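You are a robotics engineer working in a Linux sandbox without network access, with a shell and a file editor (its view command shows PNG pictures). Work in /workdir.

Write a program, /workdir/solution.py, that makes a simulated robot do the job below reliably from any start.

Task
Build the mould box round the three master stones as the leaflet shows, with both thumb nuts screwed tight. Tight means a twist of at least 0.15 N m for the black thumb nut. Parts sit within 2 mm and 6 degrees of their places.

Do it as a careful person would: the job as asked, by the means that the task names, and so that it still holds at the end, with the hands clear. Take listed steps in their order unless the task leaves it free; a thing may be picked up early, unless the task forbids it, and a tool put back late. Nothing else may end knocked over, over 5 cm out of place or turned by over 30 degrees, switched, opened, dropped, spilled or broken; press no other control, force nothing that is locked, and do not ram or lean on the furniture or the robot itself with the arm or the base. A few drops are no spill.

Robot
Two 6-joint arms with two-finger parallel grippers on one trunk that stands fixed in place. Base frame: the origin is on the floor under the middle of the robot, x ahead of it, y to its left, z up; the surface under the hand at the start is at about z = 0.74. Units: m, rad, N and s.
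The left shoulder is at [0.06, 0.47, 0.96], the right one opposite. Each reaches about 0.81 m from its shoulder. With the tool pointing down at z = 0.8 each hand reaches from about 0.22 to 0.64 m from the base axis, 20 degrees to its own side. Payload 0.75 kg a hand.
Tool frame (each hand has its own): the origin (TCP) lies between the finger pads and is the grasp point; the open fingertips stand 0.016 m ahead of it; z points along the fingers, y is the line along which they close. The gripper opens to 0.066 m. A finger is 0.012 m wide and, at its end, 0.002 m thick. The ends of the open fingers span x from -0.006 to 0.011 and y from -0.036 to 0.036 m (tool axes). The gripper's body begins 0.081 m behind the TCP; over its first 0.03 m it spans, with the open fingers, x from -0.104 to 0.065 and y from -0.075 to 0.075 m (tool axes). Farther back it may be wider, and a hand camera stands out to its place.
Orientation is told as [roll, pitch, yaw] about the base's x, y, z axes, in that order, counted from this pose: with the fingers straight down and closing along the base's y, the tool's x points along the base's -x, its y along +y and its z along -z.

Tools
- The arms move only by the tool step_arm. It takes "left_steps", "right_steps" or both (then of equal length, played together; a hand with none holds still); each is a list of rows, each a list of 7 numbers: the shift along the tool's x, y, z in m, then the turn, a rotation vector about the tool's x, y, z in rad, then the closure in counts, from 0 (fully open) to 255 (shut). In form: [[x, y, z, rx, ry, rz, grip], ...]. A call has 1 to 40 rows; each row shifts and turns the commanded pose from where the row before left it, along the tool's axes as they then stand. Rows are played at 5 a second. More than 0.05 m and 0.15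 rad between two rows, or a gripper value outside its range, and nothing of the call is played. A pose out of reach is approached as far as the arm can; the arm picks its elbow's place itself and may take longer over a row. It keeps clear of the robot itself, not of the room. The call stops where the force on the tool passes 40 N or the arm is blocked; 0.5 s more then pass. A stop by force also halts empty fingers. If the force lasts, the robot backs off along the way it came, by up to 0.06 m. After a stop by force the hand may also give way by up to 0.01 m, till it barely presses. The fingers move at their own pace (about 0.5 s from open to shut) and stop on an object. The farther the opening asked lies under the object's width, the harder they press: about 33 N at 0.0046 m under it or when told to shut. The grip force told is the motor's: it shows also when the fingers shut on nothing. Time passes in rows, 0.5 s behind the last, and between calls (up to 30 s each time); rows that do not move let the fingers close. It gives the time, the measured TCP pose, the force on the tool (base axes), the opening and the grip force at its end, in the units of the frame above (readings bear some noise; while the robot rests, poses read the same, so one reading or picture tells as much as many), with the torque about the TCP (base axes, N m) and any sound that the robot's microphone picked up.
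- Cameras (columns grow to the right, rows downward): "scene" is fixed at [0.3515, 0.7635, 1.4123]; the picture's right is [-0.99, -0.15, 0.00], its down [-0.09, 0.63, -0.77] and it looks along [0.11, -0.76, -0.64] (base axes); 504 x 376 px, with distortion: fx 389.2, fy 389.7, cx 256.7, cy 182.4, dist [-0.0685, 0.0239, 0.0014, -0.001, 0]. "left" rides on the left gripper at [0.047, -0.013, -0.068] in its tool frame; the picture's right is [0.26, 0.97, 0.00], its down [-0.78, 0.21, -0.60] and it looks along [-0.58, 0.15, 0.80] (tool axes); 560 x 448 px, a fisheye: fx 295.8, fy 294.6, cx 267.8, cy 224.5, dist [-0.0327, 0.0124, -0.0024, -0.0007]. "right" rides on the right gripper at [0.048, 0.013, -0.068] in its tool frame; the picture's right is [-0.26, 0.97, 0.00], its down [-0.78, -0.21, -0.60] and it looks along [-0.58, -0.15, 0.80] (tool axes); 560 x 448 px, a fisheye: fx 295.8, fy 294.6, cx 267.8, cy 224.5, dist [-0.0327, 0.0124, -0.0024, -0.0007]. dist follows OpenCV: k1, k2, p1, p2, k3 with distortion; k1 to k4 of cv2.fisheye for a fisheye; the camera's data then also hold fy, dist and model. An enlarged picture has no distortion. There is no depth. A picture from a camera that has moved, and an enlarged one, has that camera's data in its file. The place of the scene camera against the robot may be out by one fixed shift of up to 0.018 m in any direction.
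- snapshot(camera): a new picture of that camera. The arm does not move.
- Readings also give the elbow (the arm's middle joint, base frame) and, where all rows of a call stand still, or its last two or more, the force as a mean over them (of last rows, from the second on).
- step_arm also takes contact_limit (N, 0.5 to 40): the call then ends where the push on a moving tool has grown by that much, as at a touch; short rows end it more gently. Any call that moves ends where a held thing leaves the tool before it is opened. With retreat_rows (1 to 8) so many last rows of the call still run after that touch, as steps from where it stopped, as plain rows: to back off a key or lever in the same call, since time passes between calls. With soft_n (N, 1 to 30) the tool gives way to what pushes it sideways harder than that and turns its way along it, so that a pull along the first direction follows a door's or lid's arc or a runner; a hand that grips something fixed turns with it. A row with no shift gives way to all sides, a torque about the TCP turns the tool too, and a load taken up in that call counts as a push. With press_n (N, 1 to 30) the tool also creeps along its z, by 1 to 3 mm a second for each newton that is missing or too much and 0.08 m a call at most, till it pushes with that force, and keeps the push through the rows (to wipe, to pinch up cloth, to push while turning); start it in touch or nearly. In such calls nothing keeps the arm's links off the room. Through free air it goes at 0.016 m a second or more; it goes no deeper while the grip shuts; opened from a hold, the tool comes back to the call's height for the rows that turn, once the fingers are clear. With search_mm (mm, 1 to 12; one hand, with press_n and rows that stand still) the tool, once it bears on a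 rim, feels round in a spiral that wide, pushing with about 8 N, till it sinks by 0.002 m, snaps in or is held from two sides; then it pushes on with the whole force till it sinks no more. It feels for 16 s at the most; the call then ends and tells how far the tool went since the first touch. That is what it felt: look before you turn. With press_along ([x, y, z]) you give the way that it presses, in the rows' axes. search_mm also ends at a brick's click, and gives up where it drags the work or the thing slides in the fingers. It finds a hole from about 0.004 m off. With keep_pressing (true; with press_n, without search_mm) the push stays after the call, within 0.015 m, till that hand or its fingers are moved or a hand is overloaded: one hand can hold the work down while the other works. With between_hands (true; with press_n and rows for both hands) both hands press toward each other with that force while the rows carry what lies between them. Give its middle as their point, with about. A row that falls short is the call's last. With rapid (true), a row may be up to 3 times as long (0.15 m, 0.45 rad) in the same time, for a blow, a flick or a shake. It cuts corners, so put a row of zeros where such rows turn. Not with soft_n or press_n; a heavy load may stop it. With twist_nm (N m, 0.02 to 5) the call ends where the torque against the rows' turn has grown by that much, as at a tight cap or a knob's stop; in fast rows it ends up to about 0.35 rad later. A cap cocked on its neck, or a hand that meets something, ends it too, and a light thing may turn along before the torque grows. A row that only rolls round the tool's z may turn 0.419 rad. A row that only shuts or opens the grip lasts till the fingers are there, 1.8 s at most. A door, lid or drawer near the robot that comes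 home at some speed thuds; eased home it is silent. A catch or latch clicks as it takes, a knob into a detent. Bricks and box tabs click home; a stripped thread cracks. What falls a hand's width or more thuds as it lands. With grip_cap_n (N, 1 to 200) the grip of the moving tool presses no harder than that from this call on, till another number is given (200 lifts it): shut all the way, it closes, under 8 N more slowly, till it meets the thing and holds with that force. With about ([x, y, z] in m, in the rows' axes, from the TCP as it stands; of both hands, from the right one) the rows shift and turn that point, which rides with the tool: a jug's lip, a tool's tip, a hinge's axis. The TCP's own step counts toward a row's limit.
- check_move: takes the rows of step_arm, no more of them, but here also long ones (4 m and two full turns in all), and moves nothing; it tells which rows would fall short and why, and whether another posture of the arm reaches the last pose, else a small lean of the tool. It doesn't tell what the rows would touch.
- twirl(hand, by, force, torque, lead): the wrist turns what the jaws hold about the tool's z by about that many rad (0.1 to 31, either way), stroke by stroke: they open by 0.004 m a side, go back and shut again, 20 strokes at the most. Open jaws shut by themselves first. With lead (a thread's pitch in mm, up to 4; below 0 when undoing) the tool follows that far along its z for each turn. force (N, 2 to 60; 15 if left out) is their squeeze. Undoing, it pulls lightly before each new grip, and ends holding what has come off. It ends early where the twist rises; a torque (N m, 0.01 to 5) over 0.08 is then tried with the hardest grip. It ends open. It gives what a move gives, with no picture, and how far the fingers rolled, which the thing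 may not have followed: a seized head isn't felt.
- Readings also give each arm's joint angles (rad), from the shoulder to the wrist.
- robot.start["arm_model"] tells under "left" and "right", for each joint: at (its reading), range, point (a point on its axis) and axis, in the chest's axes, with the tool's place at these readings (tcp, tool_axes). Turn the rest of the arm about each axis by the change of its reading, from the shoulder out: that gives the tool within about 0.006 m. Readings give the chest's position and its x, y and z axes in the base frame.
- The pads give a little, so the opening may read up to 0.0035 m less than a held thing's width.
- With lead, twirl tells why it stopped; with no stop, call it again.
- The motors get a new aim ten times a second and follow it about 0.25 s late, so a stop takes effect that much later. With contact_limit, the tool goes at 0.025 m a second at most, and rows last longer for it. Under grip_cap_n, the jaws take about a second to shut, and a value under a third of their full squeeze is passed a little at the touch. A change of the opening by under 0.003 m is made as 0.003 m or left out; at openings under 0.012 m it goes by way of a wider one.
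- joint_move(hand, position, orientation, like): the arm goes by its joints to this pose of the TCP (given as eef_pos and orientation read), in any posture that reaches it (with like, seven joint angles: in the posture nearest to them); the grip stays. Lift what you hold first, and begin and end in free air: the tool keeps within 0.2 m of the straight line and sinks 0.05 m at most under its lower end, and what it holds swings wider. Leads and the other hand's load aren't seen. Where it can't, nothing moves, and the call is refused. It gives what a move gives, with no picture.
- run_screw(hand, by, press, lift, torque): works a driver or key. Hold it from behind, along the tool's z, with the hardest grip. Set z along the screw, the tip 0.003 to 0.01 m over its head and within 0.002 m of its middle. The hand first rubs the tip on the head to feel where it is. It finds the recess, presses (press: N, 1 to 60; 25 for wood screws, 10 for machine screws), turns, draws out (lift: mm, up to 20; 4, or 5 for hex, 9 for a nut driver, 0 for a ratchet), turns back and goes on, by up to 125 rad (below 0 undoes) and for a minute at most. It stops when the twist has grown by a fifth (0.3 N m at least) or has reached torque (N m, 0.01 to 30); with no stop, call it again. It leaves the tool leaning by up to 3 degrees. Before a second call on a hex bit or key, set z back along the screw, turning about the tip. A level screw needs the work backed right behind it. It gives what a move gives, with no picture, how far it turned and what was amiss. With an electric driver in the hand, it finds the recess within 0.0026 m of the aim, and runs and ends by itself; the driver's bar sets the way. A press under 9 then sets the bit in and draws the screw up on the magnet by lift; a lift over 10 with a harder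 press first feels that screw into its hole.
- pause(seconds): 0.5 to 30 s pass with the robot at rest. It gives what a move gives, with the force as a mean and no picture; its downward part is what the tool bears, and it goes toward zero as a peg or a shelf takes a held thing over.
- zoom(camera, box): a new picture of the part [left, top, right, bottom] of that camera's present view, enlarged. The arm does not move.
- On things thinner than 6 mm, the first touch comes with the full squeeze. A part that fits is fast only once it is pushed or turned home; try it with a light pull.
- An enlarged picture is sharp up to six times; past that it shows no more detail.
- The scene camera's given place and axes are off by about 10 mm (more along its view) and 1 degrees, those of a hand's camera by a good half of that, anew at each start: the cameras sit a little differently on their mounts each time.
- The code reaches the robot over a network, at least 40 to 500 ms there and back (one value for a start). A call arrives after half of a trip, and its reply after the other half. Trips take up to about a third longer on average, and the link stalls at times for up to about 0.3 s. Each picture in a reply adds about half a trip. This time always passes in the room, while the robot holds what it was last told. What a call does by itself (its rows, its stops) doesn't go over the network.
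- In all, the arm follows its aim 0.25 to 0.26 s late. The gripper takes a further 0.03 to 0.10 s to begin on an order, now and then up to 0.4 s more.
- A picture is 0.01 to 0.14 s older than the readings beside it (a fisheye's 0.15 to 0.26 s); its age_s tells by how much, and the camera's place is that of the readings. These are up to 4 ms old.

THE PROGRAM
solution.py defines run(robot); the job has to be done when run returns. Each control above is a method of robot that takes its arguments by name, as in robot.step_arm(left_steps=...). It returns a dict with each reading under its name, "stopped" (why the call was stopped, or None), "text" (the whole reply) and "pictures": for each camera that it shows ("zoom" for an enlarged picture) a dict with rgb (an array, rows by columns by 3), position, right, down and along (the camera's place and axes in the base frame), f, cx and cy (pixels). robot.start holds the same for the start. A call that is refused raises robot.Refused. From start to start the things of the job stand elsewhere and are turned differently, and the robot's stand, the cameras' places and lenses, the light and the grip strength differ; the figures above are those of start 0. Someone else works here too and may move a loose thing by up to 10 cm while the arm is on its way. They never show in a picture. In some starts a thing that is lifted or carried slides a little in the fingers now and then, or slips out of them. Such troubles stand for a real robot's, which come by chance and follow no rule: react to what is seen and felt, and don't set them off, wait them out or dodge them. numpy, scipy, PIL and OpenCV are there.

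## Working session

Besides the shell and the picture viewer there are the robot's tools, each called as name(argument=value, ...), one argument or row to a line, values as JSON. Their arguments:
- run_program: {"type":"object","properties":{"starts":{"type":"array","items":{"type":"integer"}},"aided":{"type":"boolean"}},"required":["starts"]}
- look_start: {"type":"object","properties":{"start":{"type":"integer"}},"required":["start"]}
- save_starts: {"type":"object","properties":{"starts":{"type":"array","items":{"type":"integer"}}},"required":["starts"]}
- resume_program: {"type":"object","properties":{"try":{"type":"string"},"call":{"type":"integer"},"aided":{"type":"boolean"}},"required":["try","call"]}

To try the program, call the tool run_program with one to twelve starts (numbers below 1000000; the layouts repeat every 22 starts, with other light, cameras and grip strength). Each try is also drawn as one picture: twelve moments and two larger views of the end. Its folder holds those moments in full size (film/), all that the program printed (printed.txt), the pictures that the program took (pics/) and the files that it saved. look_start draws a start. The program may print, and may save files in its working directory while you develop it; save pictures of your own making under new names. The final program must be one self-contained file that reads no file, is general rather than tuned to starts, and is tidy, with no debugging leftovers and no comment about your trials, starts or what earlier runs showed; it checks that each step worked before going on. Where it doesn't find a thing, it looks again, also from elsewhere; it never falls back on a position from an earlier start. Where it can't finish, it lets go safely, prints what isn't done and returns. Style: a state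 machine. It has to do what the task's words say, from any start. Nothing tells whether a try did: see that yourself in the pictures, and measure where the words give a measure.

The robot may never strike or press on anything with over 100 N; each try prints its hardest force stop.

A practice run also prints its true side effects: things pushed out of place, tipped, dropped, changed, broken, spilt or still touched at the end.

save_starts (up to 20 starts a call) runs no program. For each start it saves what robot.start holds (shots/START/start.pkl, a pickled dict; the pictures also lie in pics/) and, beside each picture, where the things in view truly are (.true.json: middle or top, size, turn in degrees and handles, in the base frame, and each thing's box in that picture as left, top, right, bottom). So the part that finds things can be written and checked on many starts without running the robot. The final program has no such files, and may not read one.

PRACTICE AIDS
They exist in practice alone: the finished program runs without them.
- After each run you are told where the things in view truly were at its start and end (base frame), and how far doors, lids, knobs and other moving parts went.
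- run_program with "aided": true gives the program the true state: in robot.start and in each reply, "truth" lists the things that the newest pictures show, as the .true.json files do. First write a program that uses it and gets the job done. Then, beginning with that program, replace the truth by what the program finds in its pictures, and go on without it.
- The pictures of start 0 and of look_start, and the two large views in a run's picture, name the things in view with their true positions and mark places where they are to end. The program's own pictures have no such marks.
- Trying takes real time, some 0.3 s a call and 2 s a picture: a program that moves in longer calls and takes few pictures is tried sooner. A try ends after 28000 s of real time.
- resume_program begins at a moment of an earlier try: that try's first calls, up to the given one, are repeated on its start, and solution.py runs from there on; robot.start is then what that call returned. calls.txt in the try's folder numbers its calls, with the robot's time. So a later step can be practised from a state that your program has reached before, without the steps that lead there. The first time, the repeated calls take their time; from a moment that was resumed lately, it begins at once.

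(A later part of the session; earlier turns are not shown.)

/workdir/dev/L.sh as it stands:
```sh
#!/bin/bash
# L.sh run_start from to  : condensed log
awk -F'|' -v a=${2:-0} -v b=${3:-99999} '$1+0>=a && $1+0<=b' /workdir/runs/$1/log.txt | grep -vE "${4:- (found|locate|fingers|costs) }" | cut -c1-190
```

```bash
cd /workdir; for s in 1 5 7 10 11 12 13 14 16 17 18 19; do echo "== $s"; grep -E "stroke|twists|NUT|STOPPED|SETBACK" runs/027_start$s/log.txt | awk '/stroke/{f=1} f' | sed -e 's/^ *\([0-9]*\) .*twists/\1/' | tr '\n' ' ' | sed 's/  */ /g' | cut -c1-1900; echo; done
```

```text
== 1
744|1412 stroke left <2.3 2.8 10.0 tilt180/0 yaw-130> 180.00 751|1427 twists [2.9] 759|1447 twists [3.1] 768|1469 twists [6.0] 775|1488 twists [7.0] 782|1508 twists [4.9] 789|1527 twists [6.9] 796|1547 twists [4.9] 803|1567 twists [3.2] 810|1586 twists [6.0] 817|1606 twists [8.0] 824|1626 twists [5.0] 831|1646 twists [12.0] 838|1665 twists [15.9] 845|1685 twists [16.0] 854|1706 twists [22.0 26.0 32.1] 859|1713 twists [15.0] 868|1734 twists [24.0 20.0 21.0] 878|1758 twists [24.0 25.0 14.0] 885|1766 twists [25.0 29.9 18.0] 889|1770 NUT 16 2 True [-0.4 1.0 -5.8 -0.2 0.2 -40.0] 889|1770 stroke right <-2.3 2.8 10.0 tilt180/0 yaw-50> 180.00 898|1792 twists [7.0] 906|1812 twists [9.9] 914|1832 twists [11.0] 921|1852 twists [6.9] 928|1871 twists [8.1] 935|1891 twists [9.0] 942|1911 twists [12.1] 949|1930 twists [9.0] 956|1950 twists [13.0] 963|1970 twists [14.0] 970|1989 twists [9.0] 978|2010 twists [9.1] 986|2032 twists [10.9] 996|2055 twists [38.0 46.0 52.9] 1001|2062 twists [13.0] 1002|2067 STOPPED stopped in row 16 (right hand): the held thing left the tool; the commanded pose is now the measured one : [0.2541, -0.3091, 1.1328] 1003|2068 SETBACK the right arm was stopped 1008|2076 stroke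 right <-2.3 2.8 10.0 tilt180/0 yaw-50> 180.00 1014|2087 twists [15.0] 1025|2111 twists [21.9 26.1 25.0] 1033|2122 twists [31.0 22.0 23.0] 1037|2125 NUT 1 2 True [-0.5 0.2 -5.2 0.4 -0.2 -60.4] 

== 5
641|1019 stroke right <-0.8 1.0 10.4 tilt170/130 yaw-50> 180.00 649|1038 twists [3.3] 658|1057 twists [12.9] 667|1077 twists [1.6] 674|1095 twists [8.2] 681|1113 twists [-0.4] 688|1131 twists [14.8] 696|1150 twists [1.9] 703|1168 twists [-1.9] 710|1186 twists [-1.6] 718|1206 twists [1.7] 726|1225 twists [10.0] 733|1243 twists [6.3] 740|1261 twists [6.1] 748|1280 twists [16.9] 758|1301 twists [20.2 20.4 18.5] 768|1322 twists [20.4 13.3 22.8] 778|1343 twists [23.8 14.0 15.9] 787|1363 twists [19.7 20.9 21.9] 797|1384 twists [22.3 12.5 13.5] 806|1404 twists [21.1 19.3 18.2] 815|1423 twists [21.3 24.2 24.0] 820|1433 NUT 21 0 True [0.1 -0.4 -5.5 0.4 0.1 39.8] 820|1433 stroke right <-2.8 2.3 10.0 tilt180/0 yaw-40> 180.00 830|1451 twists [32.0 32.2 36.8] 837|1458 twists [29.8 37.8 24.2] 841|1461 NUT 0 2 True [-0.7 -0.9 -5.2 0.4 -0.4 39.8] 841|1461 stroke left <1.8 3.1 10.0 tilt180/0 yaw-120> 180.00 849|1481 twists [3.1] 858|1501 twists [10.0] 866|1519 twists [5.1] 873|1537 twists [7.9] 881|1556 twists [7.0] 888|1574 twists [6.0] 895|1592 twists [10.9] 902|1610 twists [7.0] 909|1628 twists [1.9] 916|1646 twists [7.9] 924|1665 twists [4.1] 932|1685 twists [4.1] 940|1704 twists [9.2] 950|1725 twists [29.1 27.8 30.9] 956|1732 twists [10.3] 967|1754 NUT 14 0 False [-0.2 0.1 1.2 0.2 0.3 -30.0] 

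== 7
565|944 stroke left <2.3 2.8 10.0 tilt180/0 yaw-130> 180.00 572|956 twists [3.9] 580|975 twists [15.0] 588|993 twists [3.9] 595|1011 twists [1.9] 603|1031 twists [5.9] 610|1049 twists [8.1] 617|1068 twists [7.0] 625|1087 twists [3.1] 632|1106 twists [11.0] 639|1124 twists [9.0] 646|1142 twists [11.0] 653|1160 twists [4.9] 660|1178 twists [12.9] 669|1198 twists [18.0 17.1 20.9] 679|1220 twists [24.0 21.0 16.1] 688|1240 twists [19.0 23.9 15.8] 697|1260 twists [27.0 22.0 16.0] 704|1266 twists [23.0 15.1 14.1] 713|1286 twists [21.9 19.0 20.0] 723|1308 twists [30.0 20.9 26.1] 730|1315 twists [34.1 20.9 18.0] 734|1319 NUT 18 2 True [-0.0 0.5 -4.8 -0.1 -0.1 -40.0] 734|1319 stroke right <-2.3 2.8 10.0 tilt180/0 yaw-50> 180.00 742|1339 twists [0.9] 750|1357 twists [2.0] 758|1376 twists [9.0] 765|1394 twists [-0.0] 772|1412 twists [4.0] 779|1430 twists [5.0] 787|1450 twists [9.0] 794|1468 twists [4.0] 801|1486 twists [0.0] 808|1504 twists [1.0] 815|1523 twists [5.0] 822|1541 twists [7.9] 830|1561 twists [3.0] 840|1584 twists [38.0 40.0 33.0] 847|1592 twists [44.1 43.0 35.9] 851|1596 NUT 13 2 True [0.3 -0.6 -4.5 0.1 -0.1 9.9] 

== 10
908|1572 stroke right <-1.8 3.1 10.0 tilt180/0 yaw-60> 180.00 917|1591 twists [-3.0] 925|1610 twists [2.0] 933|1628 twists [2.0] 940|1646 twists [2.1] 947|1663 twists [-2.0] 954|1680 twists [1.9] 961|1698 twists [-2.0] 968|1715 twists [1.0] 975|1733 twists [2.0] 982|1751 twists [3.1] 989|1768 twists [2.0] 996|1786 twists [3.1] 1003|1803 twists [3.1] 1012|1822 twists [40.0 63.7 51.1] 1019|1829 twists [34.1 62.0 57.0] 1023|1832 NUT 13 2 True [-0.7 -1.0 -4.3 0.2 0.1 60.4] 1023|1832 stroke left <-0.9 -0.5 10.4 tilt160/30 yaw-150> 150.00 1032|1852 twists [7.0] 1041|1869 twists [11.7] 1049|1885 twists [9.1] 1057|1902 twists [3.5] 1065|1920 twists [-3.3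] 1073|1937 twists [16.6] 1080|1953 twists [8.3] 1088|1970 twists [15.9] 1096|1987 twists [4.3] 1103|2004 twists [-0.4] 1111|2021 twists [0.1] 1119|2038 twists [-3.7] 1127|2055 twists [0.3] 1134|2071 twists [9.1] 1143|2088 twists [17.9 4.1 17.6] 1153|2108 twists [20.7 24.9 18.1] 1163|2126 twists [29.5 21.3 26.4] 1171|2134 twists [30.9 31.8 18.9] 1175|2137 NUT 16 2 True [0.4 -0.3 -5.4 -0.3 0.4 -39.5] 

== 11
588|946 stroke left <2.3 2.8 10.0 tilt180/0 yaw-130> 180.00 594|956 twists [-1.0] 602|975 twists [4.1] 611|995 twists [3.9] 619|1014 twists [12.9] 626|1032 twists [2.1] 634|1051 twists [1.0] 642|1070 twists [0.8] 650|1090 twists [5.9] 657|1107 twists [-1.1] 664|1125 twists [3.0] 671|1143 twists [5.9] 678|1161 twists [1.0] 686|1180 twists [8.0] 695|1200 twists [33.0 48.1 53.0] 702|1206 twists [47.0 53.9 58.1] 706|1210 NUT 13 2 True [0.1 -0.0 -5.1 -0.2 0.2 -49.2] 706|1210 stroke right <-2.3 2.8 10.0 tilt180/0 yaw-50> 180.00 714|1229 twists [1.0] 723|1249 twists [3.0] 731|1268 twists [0.0] 738|1287 twists [10.0] 745|1305 twists [1.0] 752|1324 twists [1.0] 759|1342 twists [3.1] 766|1360 twists [4.9] 773|1378 twists [6.0] 780|1396 twists [2.0] 787|1414 twists [1.8] 794|1433 twists [4.0] 804|1454 twists [49.1 57.1 46.0] 812|1462 twists [54.0 48.9 42.0] 816|1466 NUT 12 2 True [0.1 -0.6 -3.9 0.3 0.1 -60.5] 

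== 12
588|949 stroke left <-1.0 -0.4 10.4 tilt160/20 yaw-160> 140.00 597|968 twists [0.8] 606|984 twists [7.9] 615|1001 twists [6.5] 623|1018 twists [5.3] 630|1033 twists [3.6] 638|1051 twists [-0.6] 646|1068 twists [5.3] 654|1086 twists [1.2] 661|1101 twists [10.1] 669|1119 twists [0.8] 677|1136 twists [7.8] 685|1153 twists [-1.5] 692|1168 twists [-0.6] 699|1184 twists [11.8] 706|1200 twists [-2.2] 713|1216 twists [-1.3] 720|1231 twists [12.3] 730|1250 twists [24.4 34.6 26.7] 735|1255 twists [8.2] 742|1272 twists [5.4] 749|1287 twists [12.1] 757|1304 twists [7.5] 765|1320 twists [9.2] 773|1338 twists [9.8] 781|1355 twists [9.4] 788|1370 twists [6.5] 796|1387 twists [12.8] 801|1396 NUT 26 0 True [-0.1 0.5 -6.1 0.7 0.1 -60.1] 801|1396 stroke left <-1.0 -0.4 10.4 tilt160/20 yaw-160> 140.00 807|1409 twists [14.8] 816|1426 twists [11.8] 824|1441 twists [14.7] 832|1458 twists [15.7] 840|1475 twists [9.5] 850|1494 twists [20.4 15.0 14.8] 858|1511 twists [16.2] 866|1528 twists [15.6] 876|1546 twists [20.5 19.5 12.9] 884|1564 twists [15.1] 893|1581 twists [17.4 23.1 14.9] 902|1599 twists [19.1 18.6 7.1] 912|1618 twists [22.5 19.5 18.9] 921|1636 twists [20.6 18.1 14.2] 929|1653 twists [16.2] 939|1672 twists [19.4 19.5 17.8] 949|1691 twists [22.9 17.0 22.9] 957|1708 twists [16.0] 965|1727 STOPPED stopped in row 1 (left hand): the held thing left the tool; the commanded pose is now the measured one ow: [-0.008, -0.4849, 1.258] 966|1728 SETBACK the left arm was stopped 971|1737 stroke left <-3.2 -1.2 10.1 tilt150/20 yaw-160> 130.00 980|1751 twists [26.8 24.3 12.6] 987|1757 twists [21.3 27.1 16.7] 991|1760 NUT 0 2 True [-0.5 0.1 -6.1 0.1 0.1 -60.1] 991|1760 stroke right <-1.8 3.1 10.0 tilt180/0 yaw-60> 180.00 999|1778 twists [1.1] 1007|1797 twists [3.1] 1015|1815 twists [8.0] 1022|1833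 twists [1.0] 1029|1851 twists [4.1] 1036|1869 twists [7.0] 1043|1887 twists [15.9] 1051|1906 twists [1

== 13
593|1026 stroke right <-1.8 3.1 10.0 tilt180/0 yaw-60> 180.00 601|1044 twists [-1.0] 609|1062 twists [11.0] 619|1082 twists [17.0 6.9 14.1] 626|1099 twists [12.0] 633|1117 twists [14.0] 640|1135 twists [10.0] 647|1152 twists [12.9] 654|1170 twists [13.0] 661|1188 twists [13.0] 668|1206 twists [13.0] 675|1224 twists [11.0] 682|1242 twists [10.0] 690|1261 twists [12.0] 691|1267 STOPPED stopped in row 26 (right hand): the held thing left the tool; the commanded pose is now the measured one 0.237, -0.3629, 1.1852] 692|1268 SETBACK the right arm was stopped 697|1278 stroke right <-2.3 2.8 10.0 tilt180/0 yaw-50> 180.00 705|1289 twists [22.1 22.0 38.0] 712|1296 twists [22.1 26.0 30.0] 716|1299 NUT 0 2 True [0.2 -0.6 -7.2 0.5 -0.4 30.2] 716|1299 stroke left <1.1 0.6 10.4 tilt170/30 yaw-150> 150.00 725|1320 twists [2.4] 733|1336 twists [1.9] 741|1352 twists [6.6] 749|1370 twists [-4.8] 756|1386 twists [2.9] 763|1402 twists [-0.6] 770|1418 twists [-3.2] 777|1435 twists [1.7] 785|1452 twists [0.9] 792|1468 twists [6.0] 800|1485 twists [10.1] 807|1502 twists [9.4] 814|1518 twists [0.4] 821|1534 twists [1.3] 828|1550 twists [6.7] 837|1568 twists [28.2 28.5 45.0] 844|1575 twists [27.3 37.8 52.4] 848|1579 NUT 15 2 True [0.3 -0.0 -6.0 -0.2 0.1 -50.0] 

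== 14
576|1003 stroke right <-1.8 3.1 10.0 tilt180/0 yaw-60> 180.00 584|1021 twists [11.0] 592|1040 twists [11.0] 601|1060 twists [12.0] 609|1081 twists [11.0] 617|1101 twists [7.0] 625|1122 twists [12.0] 632|1140 twists [11.0] 639|1159 twists [9.0] 646|1178 twists [12.8] 653|1196 twists [9.9] 661|1216 twists [12.0] 668|1235 twists [8.0] 675|1254 twists [7.9] 684|1274 twists [31.0 41.1 55.0] 692|1283 twists [34.0 35.1 57.8] 696|1286 NUT 13 2 True [-0.1 -0.5 -4.6 0.1 -0.1 29.9] 696|1286 stroke left <-1.0 -0.4 10.4 tilt160/20 yaw-160> 140.00 705|1308 twists [-3.4] 714|1326 twists [2.8] 723|1344 twists [-8.4] 730|1360 twists [2.5] 737|1377 twists [-4.6] 745|1395 twists [0.6] 752|1412 twists [5.2] 760|1430 twists [-1.8] 767|1446 twists [-6.8] 775|1464 twists [5.2] 783|1482 twists [-5.7] 790|1499 twists [-3.3] 798|1517 twists [-6.6] 806|1534 twists [7.3] 813|1551 twists [6.2] 821|1569 twists [2.1] 828|1587 twists [8.7] 836|1604 twists [9.0] 846|1624 twists [25.8 16.2 8.8] 852|1632 twists [-10.0] 853|1636 STOPPED stopped in row 12 (left hand): the held thing left the tool; the commanded pose is now the measured one bow: [-0.0059, -0.483, 1.258] 854|1637 SETBACK the left arm was stopped 859|1645 stroke left <-1.0 -0.4 10.4 tilt160/20 yaw-160> 130.00 866|1660 twists [14.6] 875|1677 twists [14.2] 886|1697 twists [21.3 21.0 11.2] 895|1715 twists [21.2 18.9 11.8] 904|1732 twists [21.7 24.2 15.4] 914|1752 twists [24.2 16.4 16.9] 924|1772 twists [23.8 25.3 15.0] 931|1780 twists [22.7 20.0 25.8] 935|1784 NUT 6 2 True [-0.1 -0.2 -5.5 0.1 0.1 -50.0] 

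== 16
585|1002 stroke right <-1.8 3.1 10.0 tilt180/0 yaw-60> 180.00 591|1013 twists [10.1] 599|1032 twists [9.0] 607|1051 twists [6.1] 614|1069 twists [11.9] 622|1089 twists [6.9] 629|1107 twists [3.1] 637|1127 twists [-0.0] 644|1145 twists [8.0] 651|1164 twists [9.8] 658|1182 twists [0.1] 665|1200 twists [5.0] 672|1218 twists [5.1] 681|1239 twists [24.0 31.1 20.9] 688|1246 twists [45.0 31.0 34.9] 692|1250 NUT 12 2 True [-0.6 -0.9 -4.6 0.2 -0.3 30.0] 692|1250 stroke right <-0.6 -3.3 10.1 tilt150/80 yaw-100> 60.00 699|1261 twists [-1.2] 708|1274 twists [-1.1] 716|1286 twists [6.7] 724|1299 twists [2.1] 731|1310 twists [1.1] 738|1322 twists [-0.8] 745|1334 twists [-6.9] 752|1345 twists [-10.4] 759|1357 twists [-6.4] 767|1371 twists [-7.1] 775|1384 twists [-4.5] 783|1398 twists [-5.3] 790|1409 twists [-1.6] 798|1422 twists [-2.0] 805|1434 twists [-9.1] 812|1445 twists [-3.6] 820|1459 twists [-4.6] 828|1472 twists [-4.4] 835|1483 twists [-1.4] 843|1496 twists [-7.7] 851|1509 twists [9.3] 859|1522 twists [-8.3] 866|1534 twists [-4.6] 873|1545 twists [5.9] 880|1557 twists [7.0] 888|1570 twists [-9.3] 895|1581 twists [-9.7] 902|1593 twists [-6.9] 910|1606 twists [7.4] 918|1618 twists [-8.0] 926|1632 twists [-2.4] 933|1643 twists [10.5] 941|1656 twists [-5.5] 949|1669 twists [6.6] 957|1683 twists [-2.2] 965|1696 twists [-7.2] 972|1707 twists [12.4] 980|1721 twists [10.2] 990|1736 twists [18.7 11.2 2.1] 998|1749 twists [16.2] 1007|1762 twists [22.6 14.5 10.3] 1016|1776 twists [23.7 15.1 11.0] 1025|1789 twists [19.0 19.5 13.0] 1034|1802 twists [18.6 15.0 13.5] 1044|1817 twists [18.1 27.2 20.7] 1052|1826 twists [27.8 23.5 17.7] 1056|1829 NUT 44 2 True [-0.7 0.4 -5.4 -0.4 0.2 -39.1] 

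== 17
790|1312 stroke right <0.4 -1.0 10.4 tilt160/110 yaw-70> 140.00 798|1332 twists [16.6] 807|1350 twists [-4.4] 815|1365 twists [-5.1] 822|1381 twists [-0.2] 830|1398 twists [-4.0] 837|1413 twists [-1.7] 845|1430 twists [10.6] 852|1446 twists [1.9] 859|1461 twists [7.1] 866|1477 twists [3.8] 873|1492 twists [2.7] 880|1508 twists [3.9] 887|1523 twists [1.9] 894|1539 twists [12.7] 902|1556 twists [7.6] 909|1572 twists [14.4] 916|1587 twists [11.1] 923|1603 twists [16.0] 932|1620 twists [22.8 20.7 30.7] 938|1627 twists [10.9] 945|1642 twists [11.1] 952|1658 twists [10.0] 960|1676 twists [16.9] 969|1692 twists [17.9 14.9 20.3] 979|1712 twists [18.9 21.8 13.6] 988|1729 twists [20.1 20.5 11.8] 997|1746 twists [20.9 22.4 5.0] 1002|1754 NUT 26 0 True [0.0 0.6 -5.0 0.3 0.2 50.1] 1002|1754 stroke right <0.4 -1.0 10.4 tilt160/110 yaw-70> 140.00 1011|1770 twists [30.8 16.3 18.8] 1019|1779 twists [22.8 23.8 4.6] 1029|1796 twists [32.8 13.9 20.7] 1037|1804 twists [19.7 26.4 10.0] 1041|1808 NUT 1 2 True [-0.3 -0.3 -4.9 -0.2 0.1 50.1] 1041|1808 stroke left <0.8 1.0 10.4 tilt170/50 yaw-130> 160.00 1050|1829 twists [0.6] 1059|1849 twists [7.0] 1068|1867 twists [6.5] 1075|1885 twists [5.2] 1083|1904 twists [3.0] 1090|1921 twists [3.2] 1098|1940 twists [4.3] 1106|1958 twists [2.2] 1113|1976 twists [0.9] 1121|1995 twists [9.8] 1129|2014 twists [7.1] 1137|2033 twists [9.0] 1145|2052 twists [7.1] 1153|2071 twists [5.2] 1163|2091 twists [21.9 28.5 25.4] 1170|2098 twists [35.7 34.6 36.9] 1174|2102 NUT 14 2 True [0.1 0.4 -5.1 -0.2 0.1 -30.1] 

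== 18
727|1217 stroke right <-1.2 3.4 10.0 tilt180/0 yaw-70> 180.00 734|1231 twists [-1.0] 742|1249 twists [10.0] 750|1266 twists [3.1] 757|1284 twists [5.0] 764|1302 twists [8.0] 771|1319 twists [9.0] 778|1336 twists [3.9] 785|1354 twists [9.0] 793|1372 twists [3.0] 801|1392 twists [7.0] 808|1409 twists [2.8] 815|1427 twists [4.1] 822|1444 twists [4.0] 831|1463 twists [41.1 41.8 36.1] 838|1470 twists [46.1 43.0 34.0] 842|1473 NUT 13 2 True [-1.1 -0.5 -5.0 0.3 -0.1 -9.7] 842|1473 stroke left <-5.1 0.9 9.5 tilt142/-10 yaw170> 70.00 851|1493 twists [-0.7] 860|1506 twists [-2.7] 868|1518 twists [-6.9] 875|1529 twists [5.5] 883|1542 twists [0.8] 891|1554 twists [7.2] 898|1565 twists [5.4] 905|1578 twists [-3.9] 912|1589 twists [4.4] 919|1601 twists [-12.6] 927|1613 twists [-6.1] 934|1625 twists [-2.4] 941|1637 twists [-5.2] 949|1649 twists [5.3] 957|1662 twists [-2.0] 965|1675 twists [-5.0] 972|1686 twists [6.1] 979|1698 twists [7.7] 986|1709 twists [-5.7] 993|1720 twists [-4.9] 1001|1734 twists [-2.4] 1009|1746 twists [-5.0] 1016|1758 twists [-1.1] 1023|1770 twists [0.7] 1031|1783 twists [5.2] 1038|1795 twists [2.9] 1045|1806 twists [-5.5] 1053|1819 twists [4.5] 1060|1830 twists [-0.3] 1068|1843 twists [0.5] 1076|1856 twists [10.6] 1084|1868 twists [10.7] 1091|1879 twists [15.7] 1099|1892 twists [7.5] 1106|1904 twists [8.8] 1113|1915 twists [12.4] 1120|1926 twists [9.7] 1127|1938 twists [9.1] 1135|1950 twists [14.7] 1144|1963 twists [21.0 6.6 14.3] 1154|1978 twists [20.7 15.4 10.5] 1164|1992 twists [18.4 15.5 11.2] 1172|2005 twists [13.8] 1182|2019 twists [19.0 17.8 21.9] 1191|2032 twists [23.9 17.7 16.9] 1201|2046 twists [22.3 23.0 21.3] 1210|2060 twists [24.0 22.9 22.5] 1219|2073 twists [22.6 25.8 25.4] 1227|2080 twists [27.1 24.5 30.6] 1231|2083 NUT 47 2 True [-0.2 0.0 -5.4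 -0.1 0.6 -39.7] 

== 19
739|1490 stroke right <-0.8 1.0 10.4 tilt170/130 yaw-50> 180.00 748|1515 twists [6.9] 757|1538 twists [4.5] 765|1560 twists [11.4] 773|1583 twists [7.3] 780|1604 twists [2.0] 787|1624 twists [10.9] 794|1645 twists [13.7] 801|1666 twists [4.2] 808|1686 twists [13.0] 815|1706 twists [3.6] 822|1727 twists [11.9] 829|1748 twists [5.0] 837|1771 twists [10.6] 847|1797 twists [36.7 27.1 28.4] 855|1808 twists [29.9 31.5 25.7] 859|1812 NUT 13 2 True [-0.6 -0.6 -5.0 -0.1 -0.6 40.4] 859|1812 stroke left <0.8 1.0 10.4 tilt170/50 yaw-130> 170.00 868|1838 twists [6.9] 876|1859 twists [12.9] 885|1881 twists [9.2] 892|1901 twists [10.8] 899|1921 twists [4.4] 906|1942 twists [14.5] 914|1964 twists [3.9] 921|1984 twists [12.3] 928|2004 twists [4.6] 935|2024 twists [-2.2] 943|2046 twists [5.0] 950|2066 twists [2.9] 958|2088 twists [2.6] 967|2110 twists [29.2 25.5 26.7] 974|2120 twists [18.2 26.1 24.6] 978|2124 NUT 13 2 True [-0.2 0.0 -5.4 -0.0 0.1 -30.2] 
```

```bash
cd /workdir; cat dev/rp.py; cat dev/hooks.py; ls runs/027_start7 | head -20; cat runs/027_start7/printed.txt | tail -5
```

```text
import pickle,sys,glob,re
d=glob.glob('/workdir/runs/%s*'%sys.argv[1])[0]; want=eval('['+sys.argv[2]+']'); pat=sys.argv[3] if len(sys.argv)>3 else '.'
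f=open(d+'/replies.pkl','rb')
while True:
    try: c,n,kw,r=pickle.load(f)
    except EOFError: break
    if c in want: print('--',c,n,{k:(len(v) if isinstance(v,list) and len(v)>4 else v) for k,v in kw.items()}); print('\n'.join(l for l in r['text'].splitlines() if re.search(pat,l) and not l.startswith('chest')))

# ---- development hooks
import os, pickle, time, io, traceback
UNITS = np.array([1e3]*3+[180/np.pi]*3)
BUDGET=4200
class OverBudget(Exception): pass
class Dev:
    call=0; t=0.0; n=0; out=None; on=True; t0=time.time(); truth=None
def _fmt(a):
    if isinstance(a,Fit): return 'fit(n%d s%.2f %s%s)'%(a.count,a.score,_fmt(a.twist*UNITS),'' if getattr(a,'taken',True) else ' REJECTED')
    if isinstance(a,np.ndarray) and a.shape==(4,4):
        return '<%.1f %.1f %.1f tilt%.0f/%.0f yaw%.0f>'%(*(a[:3,3]*1e3),tilt_of(a)/DEG,heading(a[:3,2])/DEG,heading(a[:3,0])/DEG)
    if isinstance(a,np.ndarray): return '['+' '.join('%.1f'%v if np.ndim(v)==0 else _fmt(v) for v in a)+']'
    if isinstance(a,(float,np.floating)): return '%.2f'%a
    return str(a)
def log(*a):
    line='%d|%.0f %s'%(Dev.call,Dev.t,' '.join(map(_fmt,a)))
    if Dev.out: Dev.out.write(line+'\n'); Dev.out.flush()
    else: print(line)
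def keep(view,fit):
    if not Dev.on: return
    im=np.clip(view.rgb,0,255).astype(np.uint8).copy()
    if fit.edges is not None and fit.count:
        for p,s in zip(fit.edges.pixels,fit.support):
            cv2.circle(im,tuple(int(round(16*v)) for v in p),12,(0,255,0) if s>0.4 else (255,255,0) if s>0.15 else (255,0,0),-1,cv2.LINE_AA,4)
    Dev.n+=1
    cv2.imwrite('ov/%04d_%03d.jpg'%(Dev.call,Dev.n%1000),im[...,::-1],[cv2.IMWRITE_JPEG_QUALITY,88])
TRUE_NAMES={'oval stone':'oval master stone','round stone':'round master stone','small stone':'small master stone','cone':'orange sprue cone','thumb nut':'black thumb nut','long wall':'long white wall','cross wall':'teal cross wall'}
def truth(bench,kind,T):
    if not Dev.truth or T is None: return
    base=[x for x in Dev.truth if 'base' in x['name']]; own=[x for x in Dev.truth if x['name']==TRUE_NAMES[kind.name]]
    if not base or not own: return
    B=pose([*base[0]['centre'][:2],BASE_TOP],about_z(wrap(base[0]['yaw']*DEG,np.pi/2))); L=inv(bench.base)@T
    x=min(own,key=lambda x:norm(apply(inv(B),x['centre'])-L[:3,3])); c=apply(inv(B),x['centre'])
    log('   TRUE',c*1e3,'est-true',(L[:3,3]-c)*1e3,'foot/top',(np.array(x['foot_top_z'])-BASE_TOP)*1e3,'tilt',x['tilt'],'base',B[:2,3]*1e3,base[0]['yaw'],'est',bench.base[:2,3]*1e3,heading(bench.base[:3,0])/DEG)
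def _shared():
    return {k:v for k,v in globals().items() if isinstance(v,(Kind,Shape)) or isinstance(v,type) and v.__module__==Kind.__module__} | {v.name+'.shape':v.shape for v in globals().values() if isinstance(v,Kind)}
class _P(pickle.Pickler):
    def persistent_id(s,o): return 'robot' if isinstance(o,Counter) else s.names.get(id(o))
class _U(pickle.Unpickler):
    def persistent_load(s,k): return s.robot if k=='robot' else s.objs[k]
def checkpoint(job,state):
    log('==',state.__name__,'real %.0f'%(time.time()-Dev.t0))
    if not Dev.on: return
    with open('ck/%04d_%s.pkl'%(Dev.call,state.__name__),'wb') as f:
        p=_P(f); p.names={id(v):k for k,v in _shared().items()}; p.dump((job,state.__name__))
def restore(path,robot):
    u=_U(open(path,'rb')); u.robot=robot; u.objs=_shared(); return u.load()
class Counter:
    def __init__(s,robot): s.robot=robot; s.start=robot.start; s.Refused=robot.Refused; s.f=open('replies.pkl','wb')
    def __getattr__(s,name):
        def call(**kw):
            Dev.call+=1
            if time.time()-Dev.t0>BUDGET: log('BUDGET'); raise OverBudget()
            r=getattr(s.robot,name)(**kw); Dev.t=r.get('t',Dev.t); Dev.truth=r.get('truth') or Dev.truth
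            pickle.dump((Dev.call,name,kw,{**r,'pictures':{k:{a:b for a,b in v.items() if a!='rgb'} for k,v in r.get('pictures',{}).items()}}),s.f); s.f.flush()
            return r
        return call
def run(robot):
    for d in('ov','ck'): os.makedirs(d,exist_ok=True)
    Dev.out=open('log.txt','w'); robot=Counter(robot)
    if RESUME:
        Dev.call=int(os.path.basename(RESUME)[:4]); job,state=restore(RESUME,robot)
    else: job,state=Job(robot),'find_base'
    try:
        if 'experiment' in globals(): experiment(job,state)
        else: job.run(getattr(job,state))
    except Exception: log(traceback.format_exc()); print(traceback.format_exc()[-900:])
    print('calls',Dev.call,'t',Dev.t,'real %.0f'%(time.time()-Dev.t0),'seated',sum(p.seat is not None for p in job.bench.parts),'setbacks',job.setbacks)
calls.txt
ck
film
film.png
log.txt
ov
pics
printed.txt
replies.pkl
solution.py
The mould box is built and both nuts are tight.
calls 853 t 1603.6 real 2665 seated 14 setbacks 0
```

```bash
cd /workdir; dev/L.sh 027_start7 655 740 | cut -c1-190
```

```text
656|1174 == try_nut real 1802
657|1174    TRUE [-0.3 134.0 53.0] est-true [-0.2 1.0 6.7] foot/top [45.0 61.0] tilt 0 base [467.0 8.0] -91.00 est [470.5 10.1] -0.37
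658|1176 close in [-0.3 1.1 -0.1 -0.0 0.2 0.1]
660|1178 twists [12.9]
660|1178 == spin_nut real 1810
663|1192 == try_nut real 1839
664|1192    TRUE [-0.4 135.0 53.0] est-true [-0.1 -0.3 6.7] foot/top [45.0 61.0] tilt 0 base [467.0 8.0] -91.00 est [470.7 10.3] -0.48
665|1194 close in [-0.6 -0.6 -0.2 -0.1 0.0 0.2]
669|1198 twists [18.0 17.1 20.9]
669|1198 == spin_nut real 1853
672|1212 == try_nut real 1884
673|1212    TRUE [-0.3 134.0 53.0] est-true [0.1 1.0 6.7] foot/top [45.0 61.0] tilt 0 base [467.0 8.0] -91.00 est [470.9 10.2] -0.53
675|1216 close in [0.8 -0.6 1.8 -0.3 -0.3 0.4]
679|1220 twists [24.0 21.0 16.1]
679|1220 == spin_nut real 1899
682|1234 == try_nut real 1928
683|1234    TRUE [-0.4 135.0 53.0] est-true [-0.5 0.3 6.7] foot/top [45.0 61.0] tilt 0 base [468.0 7.0] -91.00 est [471.4 9.8] -0.66
684|1236 close in [-0.0 0.3 0.3 0.1 -0.0 0.2]
688|1240 twists [19.0 23.9 15.8]
688|1240 == spin_nut real 1942
691|1254 == try_nut real 1971
692|1254    TRUE [-1.7 134.0 53.0] est-true [0.2 0.8 6.7] foot/top [45.0 61.0] tilt 0 base [469.0 8.0] -92.00 est [472.3 9.9] -0.92
693|1256 close in [0.1 -0.0 -0.1 0.1 0.1 -0.0]
697|1260 twists [27.0 22.0 16.0]
698|1261 == try_nut real 1991
699|1261    TRUE [-1.7 134.0 53.0] est-true [1.5 0.8 6.7] foot/top [45.0 61.0] tilt 0 base [469.0 8.0] -92.00 est [472.2 10.0] -1.02
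700|1263 close in [-0.8 0.6 0.3 0.0 0.3 0.1]
704|1266 twists [23.0 15.1 14.1]
704|1266 == spin_nut real 2006
707|1281 == try_nut real 2037
708|1281    TRUE [0.3 135.1 53.0] est-true [-1.6 -0.5 6.7] foot/top [45.0 61.0] tilt 0 base [469.0 8.0] -92.00 est [473.1 10.2] -1.22
709|1282 close in [-0.7 0.3 0.6 0.1 -0.0 -0.1]
713|1286 twists [21.9 19.0 20.0]
713|1286 == spin_nut real 2050
716|1300 == try_nut real 2081
717|1300    TRUE [-0.7 134.1 53.0] est-true [0.1 0.6 6.7] foot/top [45.0 61.0] tilt 0 base [470.0 8.0] -92.00 est [473.3 10.5] -1.38
719|1304 close in [0.1 0.0 0.2 -0.2 0.1 -0.1]
723|1308 twists [30.0 20.9 26.1]
724|1310 == try_nut real 2103
725|1310    TRUE [-0.7 134.1 53.0] est-true [0.2 1.2 6.7] foot/top [45.0 61.0] tilt 0 base [470.0 8.0] -92.00 est [473.6 10.1] -1.44
726|1311 close in [0.8 0.0 0.4 -0.1 -0.1 -0.0]
730|1315 twists [34.1 20.9 18.0]
730|1315 == check_nut real 2120
734|1319 sight thumb nut [-0.1 0.1 -5.5 -0.2 0.2 0.1] 0.81
734|1319    TRUE [0.3 135.1 53.0] est-true [-0.3 -0.1 1.2] foot/top [45.0 61.0] tilt 0 base [470.0 7.0] -92.00 est [473.7 10.0] -1.50
734|1319 NUT 18 2 True [-0.0 0.5 -4.8 -0.1 -0.1 -40.0]
734|1319 == choose real 2126
734|1319 == choose_nut real 2126
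734|1319 stroke right <-2.3 2.8 10.0 tilt180/0 yaw-50> 180.00
738|1334 == try_nut real 2134
739|1334    TRUE [-0.3 -134.1 59.0] est-true [1.0 -0.3 0.8] foot/top [51.0 67.0] tilt 0 base [470.0 7.0] -92.00 est [473.5 9.7] -1.73
740|1336 close in [-0.9 -0.8 0.2 -0.1 0.1 0.0]
```

```bash
cd /workdir; cat > dev/nr.py <<'EOF'
import pickle,sys,glob,re,numpy as np
np.set_printoptions(precision=2,suppress=True,linewidth=200)
d='/workdir/runs/%s'%sys.argv[1]; a,b=int(sys.argv[2]),int(sys.argv[3])
f=open(d+'/replies.pkl','rb')
while True:
    try: c,n,kw,r=pickle.load(f)
    except EOFError: break
    if a<=c<=b and n in('step_arm','twirl','pause'):
        s='left' if 'left_steps' in kw or kw.get('hand')=='left' else 'right'
        if len(sys.argv)>4: s=sys.argv[4]
        print(c,'%.1f'%r['t'],n[:4],len(kw.get(s+'_steps',[])),kw.get('grip_cap_n',''),'w%.1f'%(r[s+'_width']*1e3),'ff',r[s+'_finger_force'],'F',r[s+'_force'],'T',r[s+'_ft_torque'],'p',np.array(r[s+'_eef_pos'])*1e3,'q7',r[s+'_joint angles'][6])
EOF
python dev/nr.py 027_start7 658 730; echo; python dev/nr.py 027_start7 828 848
```

```text
658 1176.0 step 4  w44.1 ff 0.0 F [-10.4, 7.5, -3.9] T [-0.27, -0.38, -0.02] p [471.5 146.3 832.6] q7 1.571
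659 1177.3 step 2 200 w28.7 ff 23.8 F [1.2, -1.2, -0.2] T [-0.02, 0.16, 0.0] p [471.5 146.1 832.7] q7 1.573
660 1178.1 step 1  w28.7 ff 24.4 F [-0.7, 0.4, 0.4] T [0.43, 0.43, 0.13] p [471.6 146.  832.8] q7 1.522
661 1184.7 step 29 10 w29.3 ff 9.9 F [-1.2, -0.5, -0.4] T [-0.13, -0.16, 0.15] p [465.3 138.2 832.1] q7 -1.543
662 1185.9 step 2  w44.3 ff 0.0 F [-7.7, 6.2, -1.9] T [-0.3, -0.33, 0.02] p [465.5 139.1 832.5] q7 -1.557
663 1192.4 step 29  w44.3 ff 0.2 F [-2.4, 1.0, -2.6] T [-0.22, -0.29, 0.04] p [471.5 144.  832.1] q7 1.574
665 1194.3 step 4  w44.3 ff 0.0 F [1.4, -1.4, -1.7] T [-0.08, -0.1, 0.04] p [471.6 144.9 832.4] q7 1.573
666 1195.6 step 2 200 w28.9 ff 24.0 F [-3.5, 2.1, 0.3] T [-0.1, -0.3, -0.04] p [471.6 145.  832.5] q7 1.573
667 1196.5 step 1  w28.7 ff 23.9 F [-6.6, 4.9, 0.0] T [0.31, 0.28, 0.18] p [471.9 145.3 832.5] q7 1.52
668 1197.3 step 1  w28.3 ff 23.3 F [-15.8, 12.7, 0.5] T [-0.34, -0.28, 0.17] p [472.1 145.2 832.6] q7 1.477
669 1198.2 step 1  w28.3 ff 24.1 F [-13.0, 9.1, -0.7] T [-0.01, -0.14, 0.21] p [472.3 145.2 832.7] q7 1.436
670 1204.6 step 29 10 w29.3 ff 9.8 F [3.5, -2.8, -0.6] T [0.04, -0.03, 0.06] p [467.3 140.3 832.3] q7 -1.552
671 1205.9 step 2  w44.3 ff 0.1 F [3.2, -2.6, -2.1] T [-0.05, -0.04, 0.01] p [467.3 140.4 832.4] q7 -1.559
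672 1212.3 step 29  w44.3 ff 0.0 F [-4.6, 3.3, -2.1] T [-0.16, -0.28, -0.05] p [472. 145. 834.] q7 1.566
674 1214.1 step 4  w44.3 ff 0.1 F [-6.0, 4.4, -3.0] T [-0.26, -0.39, 0.01] p [471.8 145.5 830.5] q7 1.574
675 1215.5 step 4  w44.3 ff 0.0 F [4.4, -3.3, -1.3] T [0.01, -0.05, -0.04] p [473.2 144.7 834.2] q7 1.573
676 1217.0 step 2 200 w28.9 ff 24.0 F [9.4, -7.3, 0.8] T [0.39, 0.49, -0.03] p [473.1 145.  834.1] q7 1.573
677 1217.9 step 1  w28.9 ff 23.9 F [-2.4, 1.7, -0.2] T [-0.13, -0.1, 0.24] p [473.2 144.8 834.1] q7 1.524
678 1218.8 step 1  w28.5 ff 24.2 F [-15.1, 11.5, 0.8] T [-0.16, -0.16, 0.21] p [473.5 144.9 834.1] q7 1.48
679 1219.6 step 1  w28.3 ff 23.3 F [-16.9, 14.6, 1.1] T [-0.3, -0.31, 0.16] p [473.7 144.8 834.1] q7 1.436
680 1226.1 step 29 10 w29.5 ff 9.0 F [9.7, -7.8, 0.0] T [0.3, 0.38, 0.12] p [468.8 140.3 832.8] q7 -1.553
681 1227.4 step 2  w44.5 ff 0.0 F [9.8, -8.0, 0.2] T [0.17, 0.26, 0.04] p [468.7 140.4 832.8] q7 -1.559
682 1234.0 step 29  w44.5 ff 0.1 F [-4.1, 1.8, -1.6] T [-0.16, -0.21, -0.05] p [472.  145.2 833.3] q7 1.562
684 1235.8 step 4  w44.5 ff 0.0 F [7.5, -5.7, -1.1] T [0.18, 0.18, 0.01] p [473.5 145.  832.8] q7 1.569
685 1237.1 step 2 200 w28.9 ff 24.0 F [-4.1, 3.6, 0.0] T [-0.19, -0.26, -0.01] p [473.5 145.  832.8] q7 1.569
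686 1237.9 step 1  w28.9 ff 23.9 F [-6.8, 4.5, -0.2] T [0.3, 0.23, 0.19] p [473.8 145.3 832.9] q7 1.522
687 1238.8 step 1  w28.7 ff 23.4 F [-17.7, 13.6, 1.7] T [-0.36, -0.31, 0.24] p [474.  145.1 832.9] q7 1.478
688 1239.7 step 1  w28.5 ff 22.6 F [11.8, -8.0, -1.8] T [0.17, 0.36, 0.16] p [474.2 145.1 832.8] q7 1.429
689 1246.2 step 29 10 w29.1 ff 8.5 F [12.9, -13.9, 4.1] T [0.43, 0.45, 0.15] p [465.9 135.4 831.9] q7 -1.553
690 1247.4 step 2  w44.1 ff 0.0 F [-8.7, 5.4, -3.2] T [-0.36, -0.3, 0.08] p [467.6 138.7 832.3] q7 -1.557
691 1253.9 step 29  w44.1 ff 0.0 F [-4.4, 3.8, -3.0] T [-0.24, -0.33, 0.01] p [472.4 144.3 832.1] q7 1.567
693 1255.7 step 4  w44.1 ff 0.0 F [3.3, -1.8, -2.0] T [0.0, -0.13, 0.0] p [475.3 145.  832.2] q7 1.557
694 1256.9 step 2 200 w29.1 ff 24.2 F [-4.6, 4.6, -0.1] T [-0.29, -0.4, 0.0] p [475.3 145.1 832.2] q7 1.557
695 1257.8 step 1  w28.9 ff 24.1 F [-6.5, 5.0, 0.3] T [0.35, 0.27, 0.27] p [475.6 145.3 832.2] q7 1.511
696 1258.6 step 1  w28.9 ff 23.5 F [-17.2, 13.4, 0.7] T [-0.33, -0.35, 0.22] p [475.7 145.  832.2] q7 1.463
697 1259.5 step 1  w28.7 ff 23.7 F [-1.8, 0.8, 0.2] T [0.3, 0.23, 0.16] p [475.8 144.9 832.2] q7 1.421
698 1260.7 step 2  w43.5 ff 0.1 F [-3.1, 1.2, -1.1] T [0.13, 0.12, -0.07] p [475.6 144.9 832.5] q7 1.403
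700 1262.7 step 5  w43.5 ff 0.0 F [-9.7, 7.7, -3.8] T [-0.23, -0.36, 0.03] p [474.5 145.7 832.7] q7 1.555
701 1263.9 step 2 200 w29.1 ff 24.3 F [-10.9, 8.4, 0.0] T [-0.27, -0.54, 0.02] p [474.6 145.6 833. ] q7 1.555
702 1264.8 step 1  w28.9 ff 23.9 F [-6.5, 4.8, 1.0] T [0.34, 0.27, 0.23] p [475.  145.9 833. ] q7 1.511
703 1265.6 step 1  w28.9 ff 24.3 F [0.5, -1.3, 1.5] T [0.33, 0.29, 0.15] p [475.1 145.4 832.9] q7 1.461
704 1266.5 step 1  w28.5 ff 24.2 F [-2.1, 1.9, -0.2] T [0.25, 0.19, 0.14] p [475.2 145.3 832.9] q7 1.417
705 1273.0 step 29 10 w29.1 ff 9.1 F [-0.7, -2.3, -0.3] T [-0.06, 0.03, 0.14] p [467.5 135.5 831.7] q7 -1.562
706 1274.2 step 2  w44.1 ff 0.1 F [9.1, -6.5, -0.5] T [0.21, 0.41, 0.09] p [470.1 138.9 831.8] q7 -1.574
707 1280.7 step 29  w44.1 ff 0.1 F [13.5, -9.4, -0.3] T [0.19, 0.4, -0.01] p [475.4 145.3 831.9] q7 1.56
709 1282.5 step 4  w44.1 ff 0.1 F [-6.5, 5.5, -2.1] T [-0.13, -0.15, -0.01] p [476.  145.7 833. ] q7 1.548
710 1283.7 step 2 200 w29.1 ff 23.3 F [-10.3, 7.5, 0.9] T [-0.27, -0.44, 0.0] p [476.  145.7 833.1] q7 1.548
711 1284.6 step 1  w28.9 ff 24.0 F [-6.7, 3.4, 0.1] T [0.34, 0.28, 0.22] p [476.3 145.8 833.1] q7 1.504
712 1285.4 step 1  w28.9 ff 24.1 F [-1.1, 0.7, 0.1] T [0.3, 0.26, 0.19] p [476.5 145.7 833.1] q7 1.454
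713 1286.3 step 1  w28.7 ff 24.2 F [-16.6, 13.7, -0.6] T [-0.29, -0.28, 0.2] p [476.9 145.6 833.3] q7 1.414
714 1292.8 step 29 10 w29.5 ff 10.0 F [-6.0, 4.2, -1.0] T [-0.28, -0.44, 0.16] p [472.2 140.8 831.2] q7 -1.566
715 1294.0 step 2  w44.5 ff 0.0 F [-5.7, 4.6, -3.4] T [-0.31, -0.35, 0.03] p [472.1 140.8 831.4] q7 -1.573
716 1300.5 step 29  w44.5 ff 0.0 F [-2.0, 0.7, -2.9] T [-0.19, -0.29, 0.03] p [475.5 145.5 830.5] q7 1.552
718 1302.3 step 4  w44.5 ff 0.0 F [4.7, -3.6, -1.0] T [0.11, 0.06, 0.0] p [478.5 145.7 833.5] q7 1.548
719 1303.8 step 4  w44.5 ff 0.1 F [-6.6, 4.6, -3.1] T [-0.25, -0.32, 0.0] p [477.  145.7 832.7] q7 1.545
720 1305.0 step 2 200 w29.1 ff 24.4 F [3.6, -2.4, -0.3] T [0.05, -0.02, -0.03] p [477.  145.8 832.8] q7 1.545
721 1305.9 step 1  w29.1 ff 24.1 F [-15.6, 12.1, 1.1] T [-0.28, -0.27, 0.3] p [477.3 145.9 832.9] q7 1.506
722 1306.7 step 1  w28.9 ff 24.1 F [-15.9, 12.2, 1.4] T [-0.17, -0.26, 0.21] p [477.7 145.8 832.9] q7 1.454
723 1307.6 step 1  w28.7 ff 23.8 F [-8.3, 6.0, 0.2] T [0.16, 0.33, 0.26] p [477.9 145.8 832.9] q7 1.407
724 1309.5 step 2  w43.7 ff 0.0 F [5.8, -4.2, 0.5] T [0.31, 0.34, -0.05] p [478.1 145.6 832.8] q7 1.405
726 1311.4 step 5  w43.7 ff 0.0 F [0.9, -1.1, -1.5] T [-0.11, -0.24, 0.03] p [478.2 145.3 832.8] q7 1.545
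727 1312.7 step 2 200 w29.1 ff 24.2 F [2.6, -3.2, -0.5] T [0.16, 0.13, 0.03] p [478.2 145.6 832.9] q7 1.545
728 1313.5 step 1  w29.1 ff 23.7 F [-17.6, 13.3, 0.1] T [-0.26, -0.27, 0.34] p [478.4 145.4 833.2] q7 1.503
729 1314.5 step 1  w28.9 ff 23.9 F [6.3, -6.1, 1.5] T [0.33, 0.32, 0.21] p [478.7 145.3 833.2] q7 1.454
730 1315.3 step 1  w28.9 ff 23.7 F [-9.9, 7.1, -1.1] T [0.28, 0.2, 0.18] p [478.9 145.3 833.3] q7 1.405

828 1558.9 step 4  w43.5 ff 0.2 F [-8.3, -9.1, -2.7] T [0.33, -0.2, 0.02] p [ 469.  -123.9  834.3] q7 -1.571
829 1560.2 step 2 200 w28.3 ff 24.1 F [-5.4, -4.9, 0.4] T [-0.16, -0.17, 0.06] p [ 469.1 -124.   834.6] q7 -1.571
830 1561.0 step 1  w28.3 ff 24.4 F [0.4, 0.1, -0.5] T [-0.34, 0.32, 0.03] p [ 469.2 -123.9  834.6] q7 -1.511
831 1567.5 step 29 10 w29.3 ff 9.2 F [-5.7, -5.1, 0.4] T [0.21, -0.49, 0.12] p [ 473.9 -129.7  832.9] q7 1.553
832 1569.6 step 2  w44.3 ff 0.1 F [3.0, 2.9, 0.2] T [-0.08, 0.22, -0.01] p [ 473.9 -129.9  832.9] q7 1.553
833 1576.0 step 29  w44.3 ff 0.0 F [-6.5, -6.2, -2.8] T [0.12, -0.34, 0.01] p [ 467.6 -122.7  833.7] q7 -1.571
835 1577.9 step 4  w44.3 ff 0.1 F [-6.5, -5.7, -1.8] T [0.16, -0.24, 0.0] p [ 468.7 -122.2  835.1] q7 -1.574
836 1579.4 step 4  w44.3 ff 0.1 F [-1.4, -0.3, -1.4] T [-0.12, -0.02, 0.0] p [ 468.2 -122.1  833.4] q7 -1.578
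837 1581.1 step 2 200 w28.9 ff 23.8 F [-10.9, -10.0, -0.1] T [0.2, -0.39, 0.02] p [ 468.1 -122.3  833.5] q7 -1.576
838 1582.0 step 1  w28.9 ff 23.9 F [-14.1, -11.8, 0.0] T [-0.15, -0.01, 0.38] p [ 468.1 -122.2  833.6] q7 -1.531
839 1582.9 step 1  w28.9 ff 23.8 F [-10.2, -8.4, 0.3] T [-0.22, 0.09, 0.4] p [ 468.2 -122.1  833.6] q7 -1.494
840 1583.7 step 1  w28.9 ff 24.0 F [-10.3, -9.5, 2.3] T [0.07, 0.04, 0.33] p [ 468.5 -122.1  833.5] q7 -1.445
841 1585.8 step 2  w43.9 ff 0.0 F [1.8, 1.8, 0.2] T [-0.02, 0.14, 0.0] p [ 468.7 -122.4  833.5] q7 -1.44
843 1588.0 step 5  w43.9 ff 0.1 F [-4.6, -4.8, -2.6] T [0.31, -0.24, 0.0] p [ 469.3 -122.1  833.7] q7 -1.574
844 1589.8 step 2 200 w28.3 ff 24.3 F [-3.1, -2.8, -0.3] T [0.07, -0.31, -0.01] p [ 469.3 -122.3  833.8] q7 -1.58
845 1590.7 step 1  w28.3 ff 24.4 F [-11.2, -9.7, -0.1] T [-0.07, -0.15, 0.44] p [ 469.3 -122.2  833.8] q7 -1.541
846 1591.5 step 1  w28.5 ff 24.0 F [-16.0, -13.7, 1.5] T [0.25, -0.38, 0.43] p [ 469.5 -122.1  833.8] q7 -1.499
847 1592.4 step 1  w28.5 ff 23.7 F [19.5, 15.5, -4.6] T [-0.22, 0.37, 0.36] p [ 469.6 -122.1  833.7] q7 -1.45
848 1593.7 step 2  w43.5 ff 0.2 F [17.5, 16.3, -3.2] T [-0.28, 0.22, 0.02] p [ 469.8 -121.9  834.1] q7 -1.426
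```

```bash
cd /workdir; cat > dev/nt.py <<'EOF'
import pickle,sys
d='/workdir/runs/%s'%sys.argv[1]; a,b=int(sys.argv[2]),int(sys.argv[3])
f=open(d+'/replies.pkl','rb'); first=True
while True:
    try: c,n,kw,r=pickle.load(f)
    except EOFError: break
    if a<=c<=b and n in('snapshot','zoom') and r.get('truth'):
        t=[x for x in r['truth'] if 'nut' in x['name'] or 'base' in x['name']]
        if first: print(t); first=False
        print(c,[(x['centre'],x['yaw']) for x in t])
EOF
python dev/nt.py 027_start7 600 740; tail -30 runs/027_start7/calls.txt | head -5; ls runs | head -50
```

```text
[{'name': 'black thumb nut', 'centre': [0.464, -0.126, 0.823], 'size': [0.03, 0.03, 0.016], 'yaw': -94.0, 'tilt': 0, 'foot_top_z': [0.815, 0.831]}, {'name': 'black thumb nut', 'centre': [0.465, 0.143, 0.82], 'size': [0.03, 0.03, 0.016], 'yaw': -108.0, 'tilt': 0, 'foot_top_z': [0.812, 0.828]}, {'name': 'mould box base', 'centre': [0.464, 0.008, 0.785], 'size': [0.32, 0.16, 0.072], 'yaw': -90.0, 'tilt': 0, 'foot_top_z': [0.749, 0.821]}]
607 [([0.464, -0.126, 0.823], -94.0), ([0.465, 0.143, 0.82], -108.0), ([0.464, 0.008, 0.785], -90.0)]
614 [([0.465, -0.127, 0.823], -94.0), ([0.466, 0.142, 0.82], 72.0), ([0.465, 0.008, 0.785], -90.0)]
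621 [([0.465, -0.127, 0.823], -94.0), ([0.466, 0.142, 0.819], -109.0), ([0.465, 0.008, 0.785], -90.0)]
629 [([0.465, -0.127, 0.823], -94.0), ([0.467, 0.142, 0.819], 71.0), ([0.466, 0.008, 0.785], -91.0)]
636 [([0.465, -0.127, 0.823], -94.0), ([0.468, 0.142, 0.818], -109.0), ([0.466, 0.007, 0.785], -91.0)]
643 [([0.465, -0.127, 0.823], -94.0), ([0.468, 0.142, 0.818], 71.0), ([0.467, 0.007, 0.785], -91.0)]
650 [([0.465, -0.127, 0.823], -94.0), ([0.468, 0.143, 0.817], -109.0), ([0.466, 0.008, 0.785], -91.0)]
657 [([0.465, -0.127, 0.823], -94.0), ([0.469, 0.142, 0.817], 71.0), ([0.467, 0.008, 0.785], -91.0)]
664 [([0.465, -0.127, 0.823], -95.0), ([0.469, 0.143, 0.817], 55.0), ([0.467, 0.008, 0.785], -91.0)]
673 [([0.465, -0.127, 0.823], -95.0), ([0.469, 0.142, 0.817], 54.0), ([0.467, 0.008, 0.785], -91.0)]
683 [([0.465, -0.127, 0.823], -95.0), ([0.47, 0.142, 0.817], 52.0), ([0.468, 0.007, 0.785], -91.0)]
692 [([0.465, -0.127, 0.823], -95.0), ([0.472, 0.142, 0.817], 51.0), ([0.469, 0.008, 0.785], -92.0)]
699 [([0.465, -0.127, 0.823], -95.0), ([0.472, 0.142, 0.817], 50.0), ([0.469, 0.008, 0.785], -92.0)]
708 [([0.465, -0.126, 0.823], -95.0), ([0.474, 0.143, 0.817], 49.0), ([0.469, 0.008, 0.785], -92.0)]
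717 [([0.465, -0.127, 0.823], -95.0), ([0.474, 0.142, 0.817], 48.0), ([0.47, 0.008, 0.785], -92.0)]
725 [([0.465, -0.127, 0.823], -95.0), ([0.474, 0.142, 0.817], 48.0), ([0.47, 0.008, 0.785], -92.0)]
733 [([0.465, -0.127, 0.823], -96.0), ([0.475, 0.142, 0.817], 47.0), ([0.47, 0.007, 0.785], -92.0)]
734 [([0.465, -0.127, 0.823], -96.0), ([0.475, 0.142, 0.817], 47.0), ([0.47, 0.007, 0.785], -92.0)]
739 [([0.465, -0.127, 0.823], -96.0), ([0.475, 0.142, 0.817], 47.0), ([0.47, 0.007, 0.785], -92.0)]
824 1549.1 s step_arm
825 1555.6 s step_arm
826 1555.8 s snapshot
827 1557.4 s step_arm
828 1558.9 s step_arm
002_start0
003_start0
005_start9
006_start0
007_start0
008_start4
009_start4
010_start1
010_start4
010_start7
011_start4
012_start1
012_start4
013_start4
014_start4
015_start1
016_start1
017_start0
017_start1
017_start2
017_start7
018_start0
018_start1
018_start2
018_start4
018_start7
018_start9
019_start0
019_start1
019_start2
019_start4
019_start9
020_start0
020_start4
021_start0
021_start1
022_start0
023_start0
024_start0
025_start0
026_start0
026_start1
026_start10
026_start15
026_start2
026_start3
026_start4
026_start5
026_start6
026_start7
```

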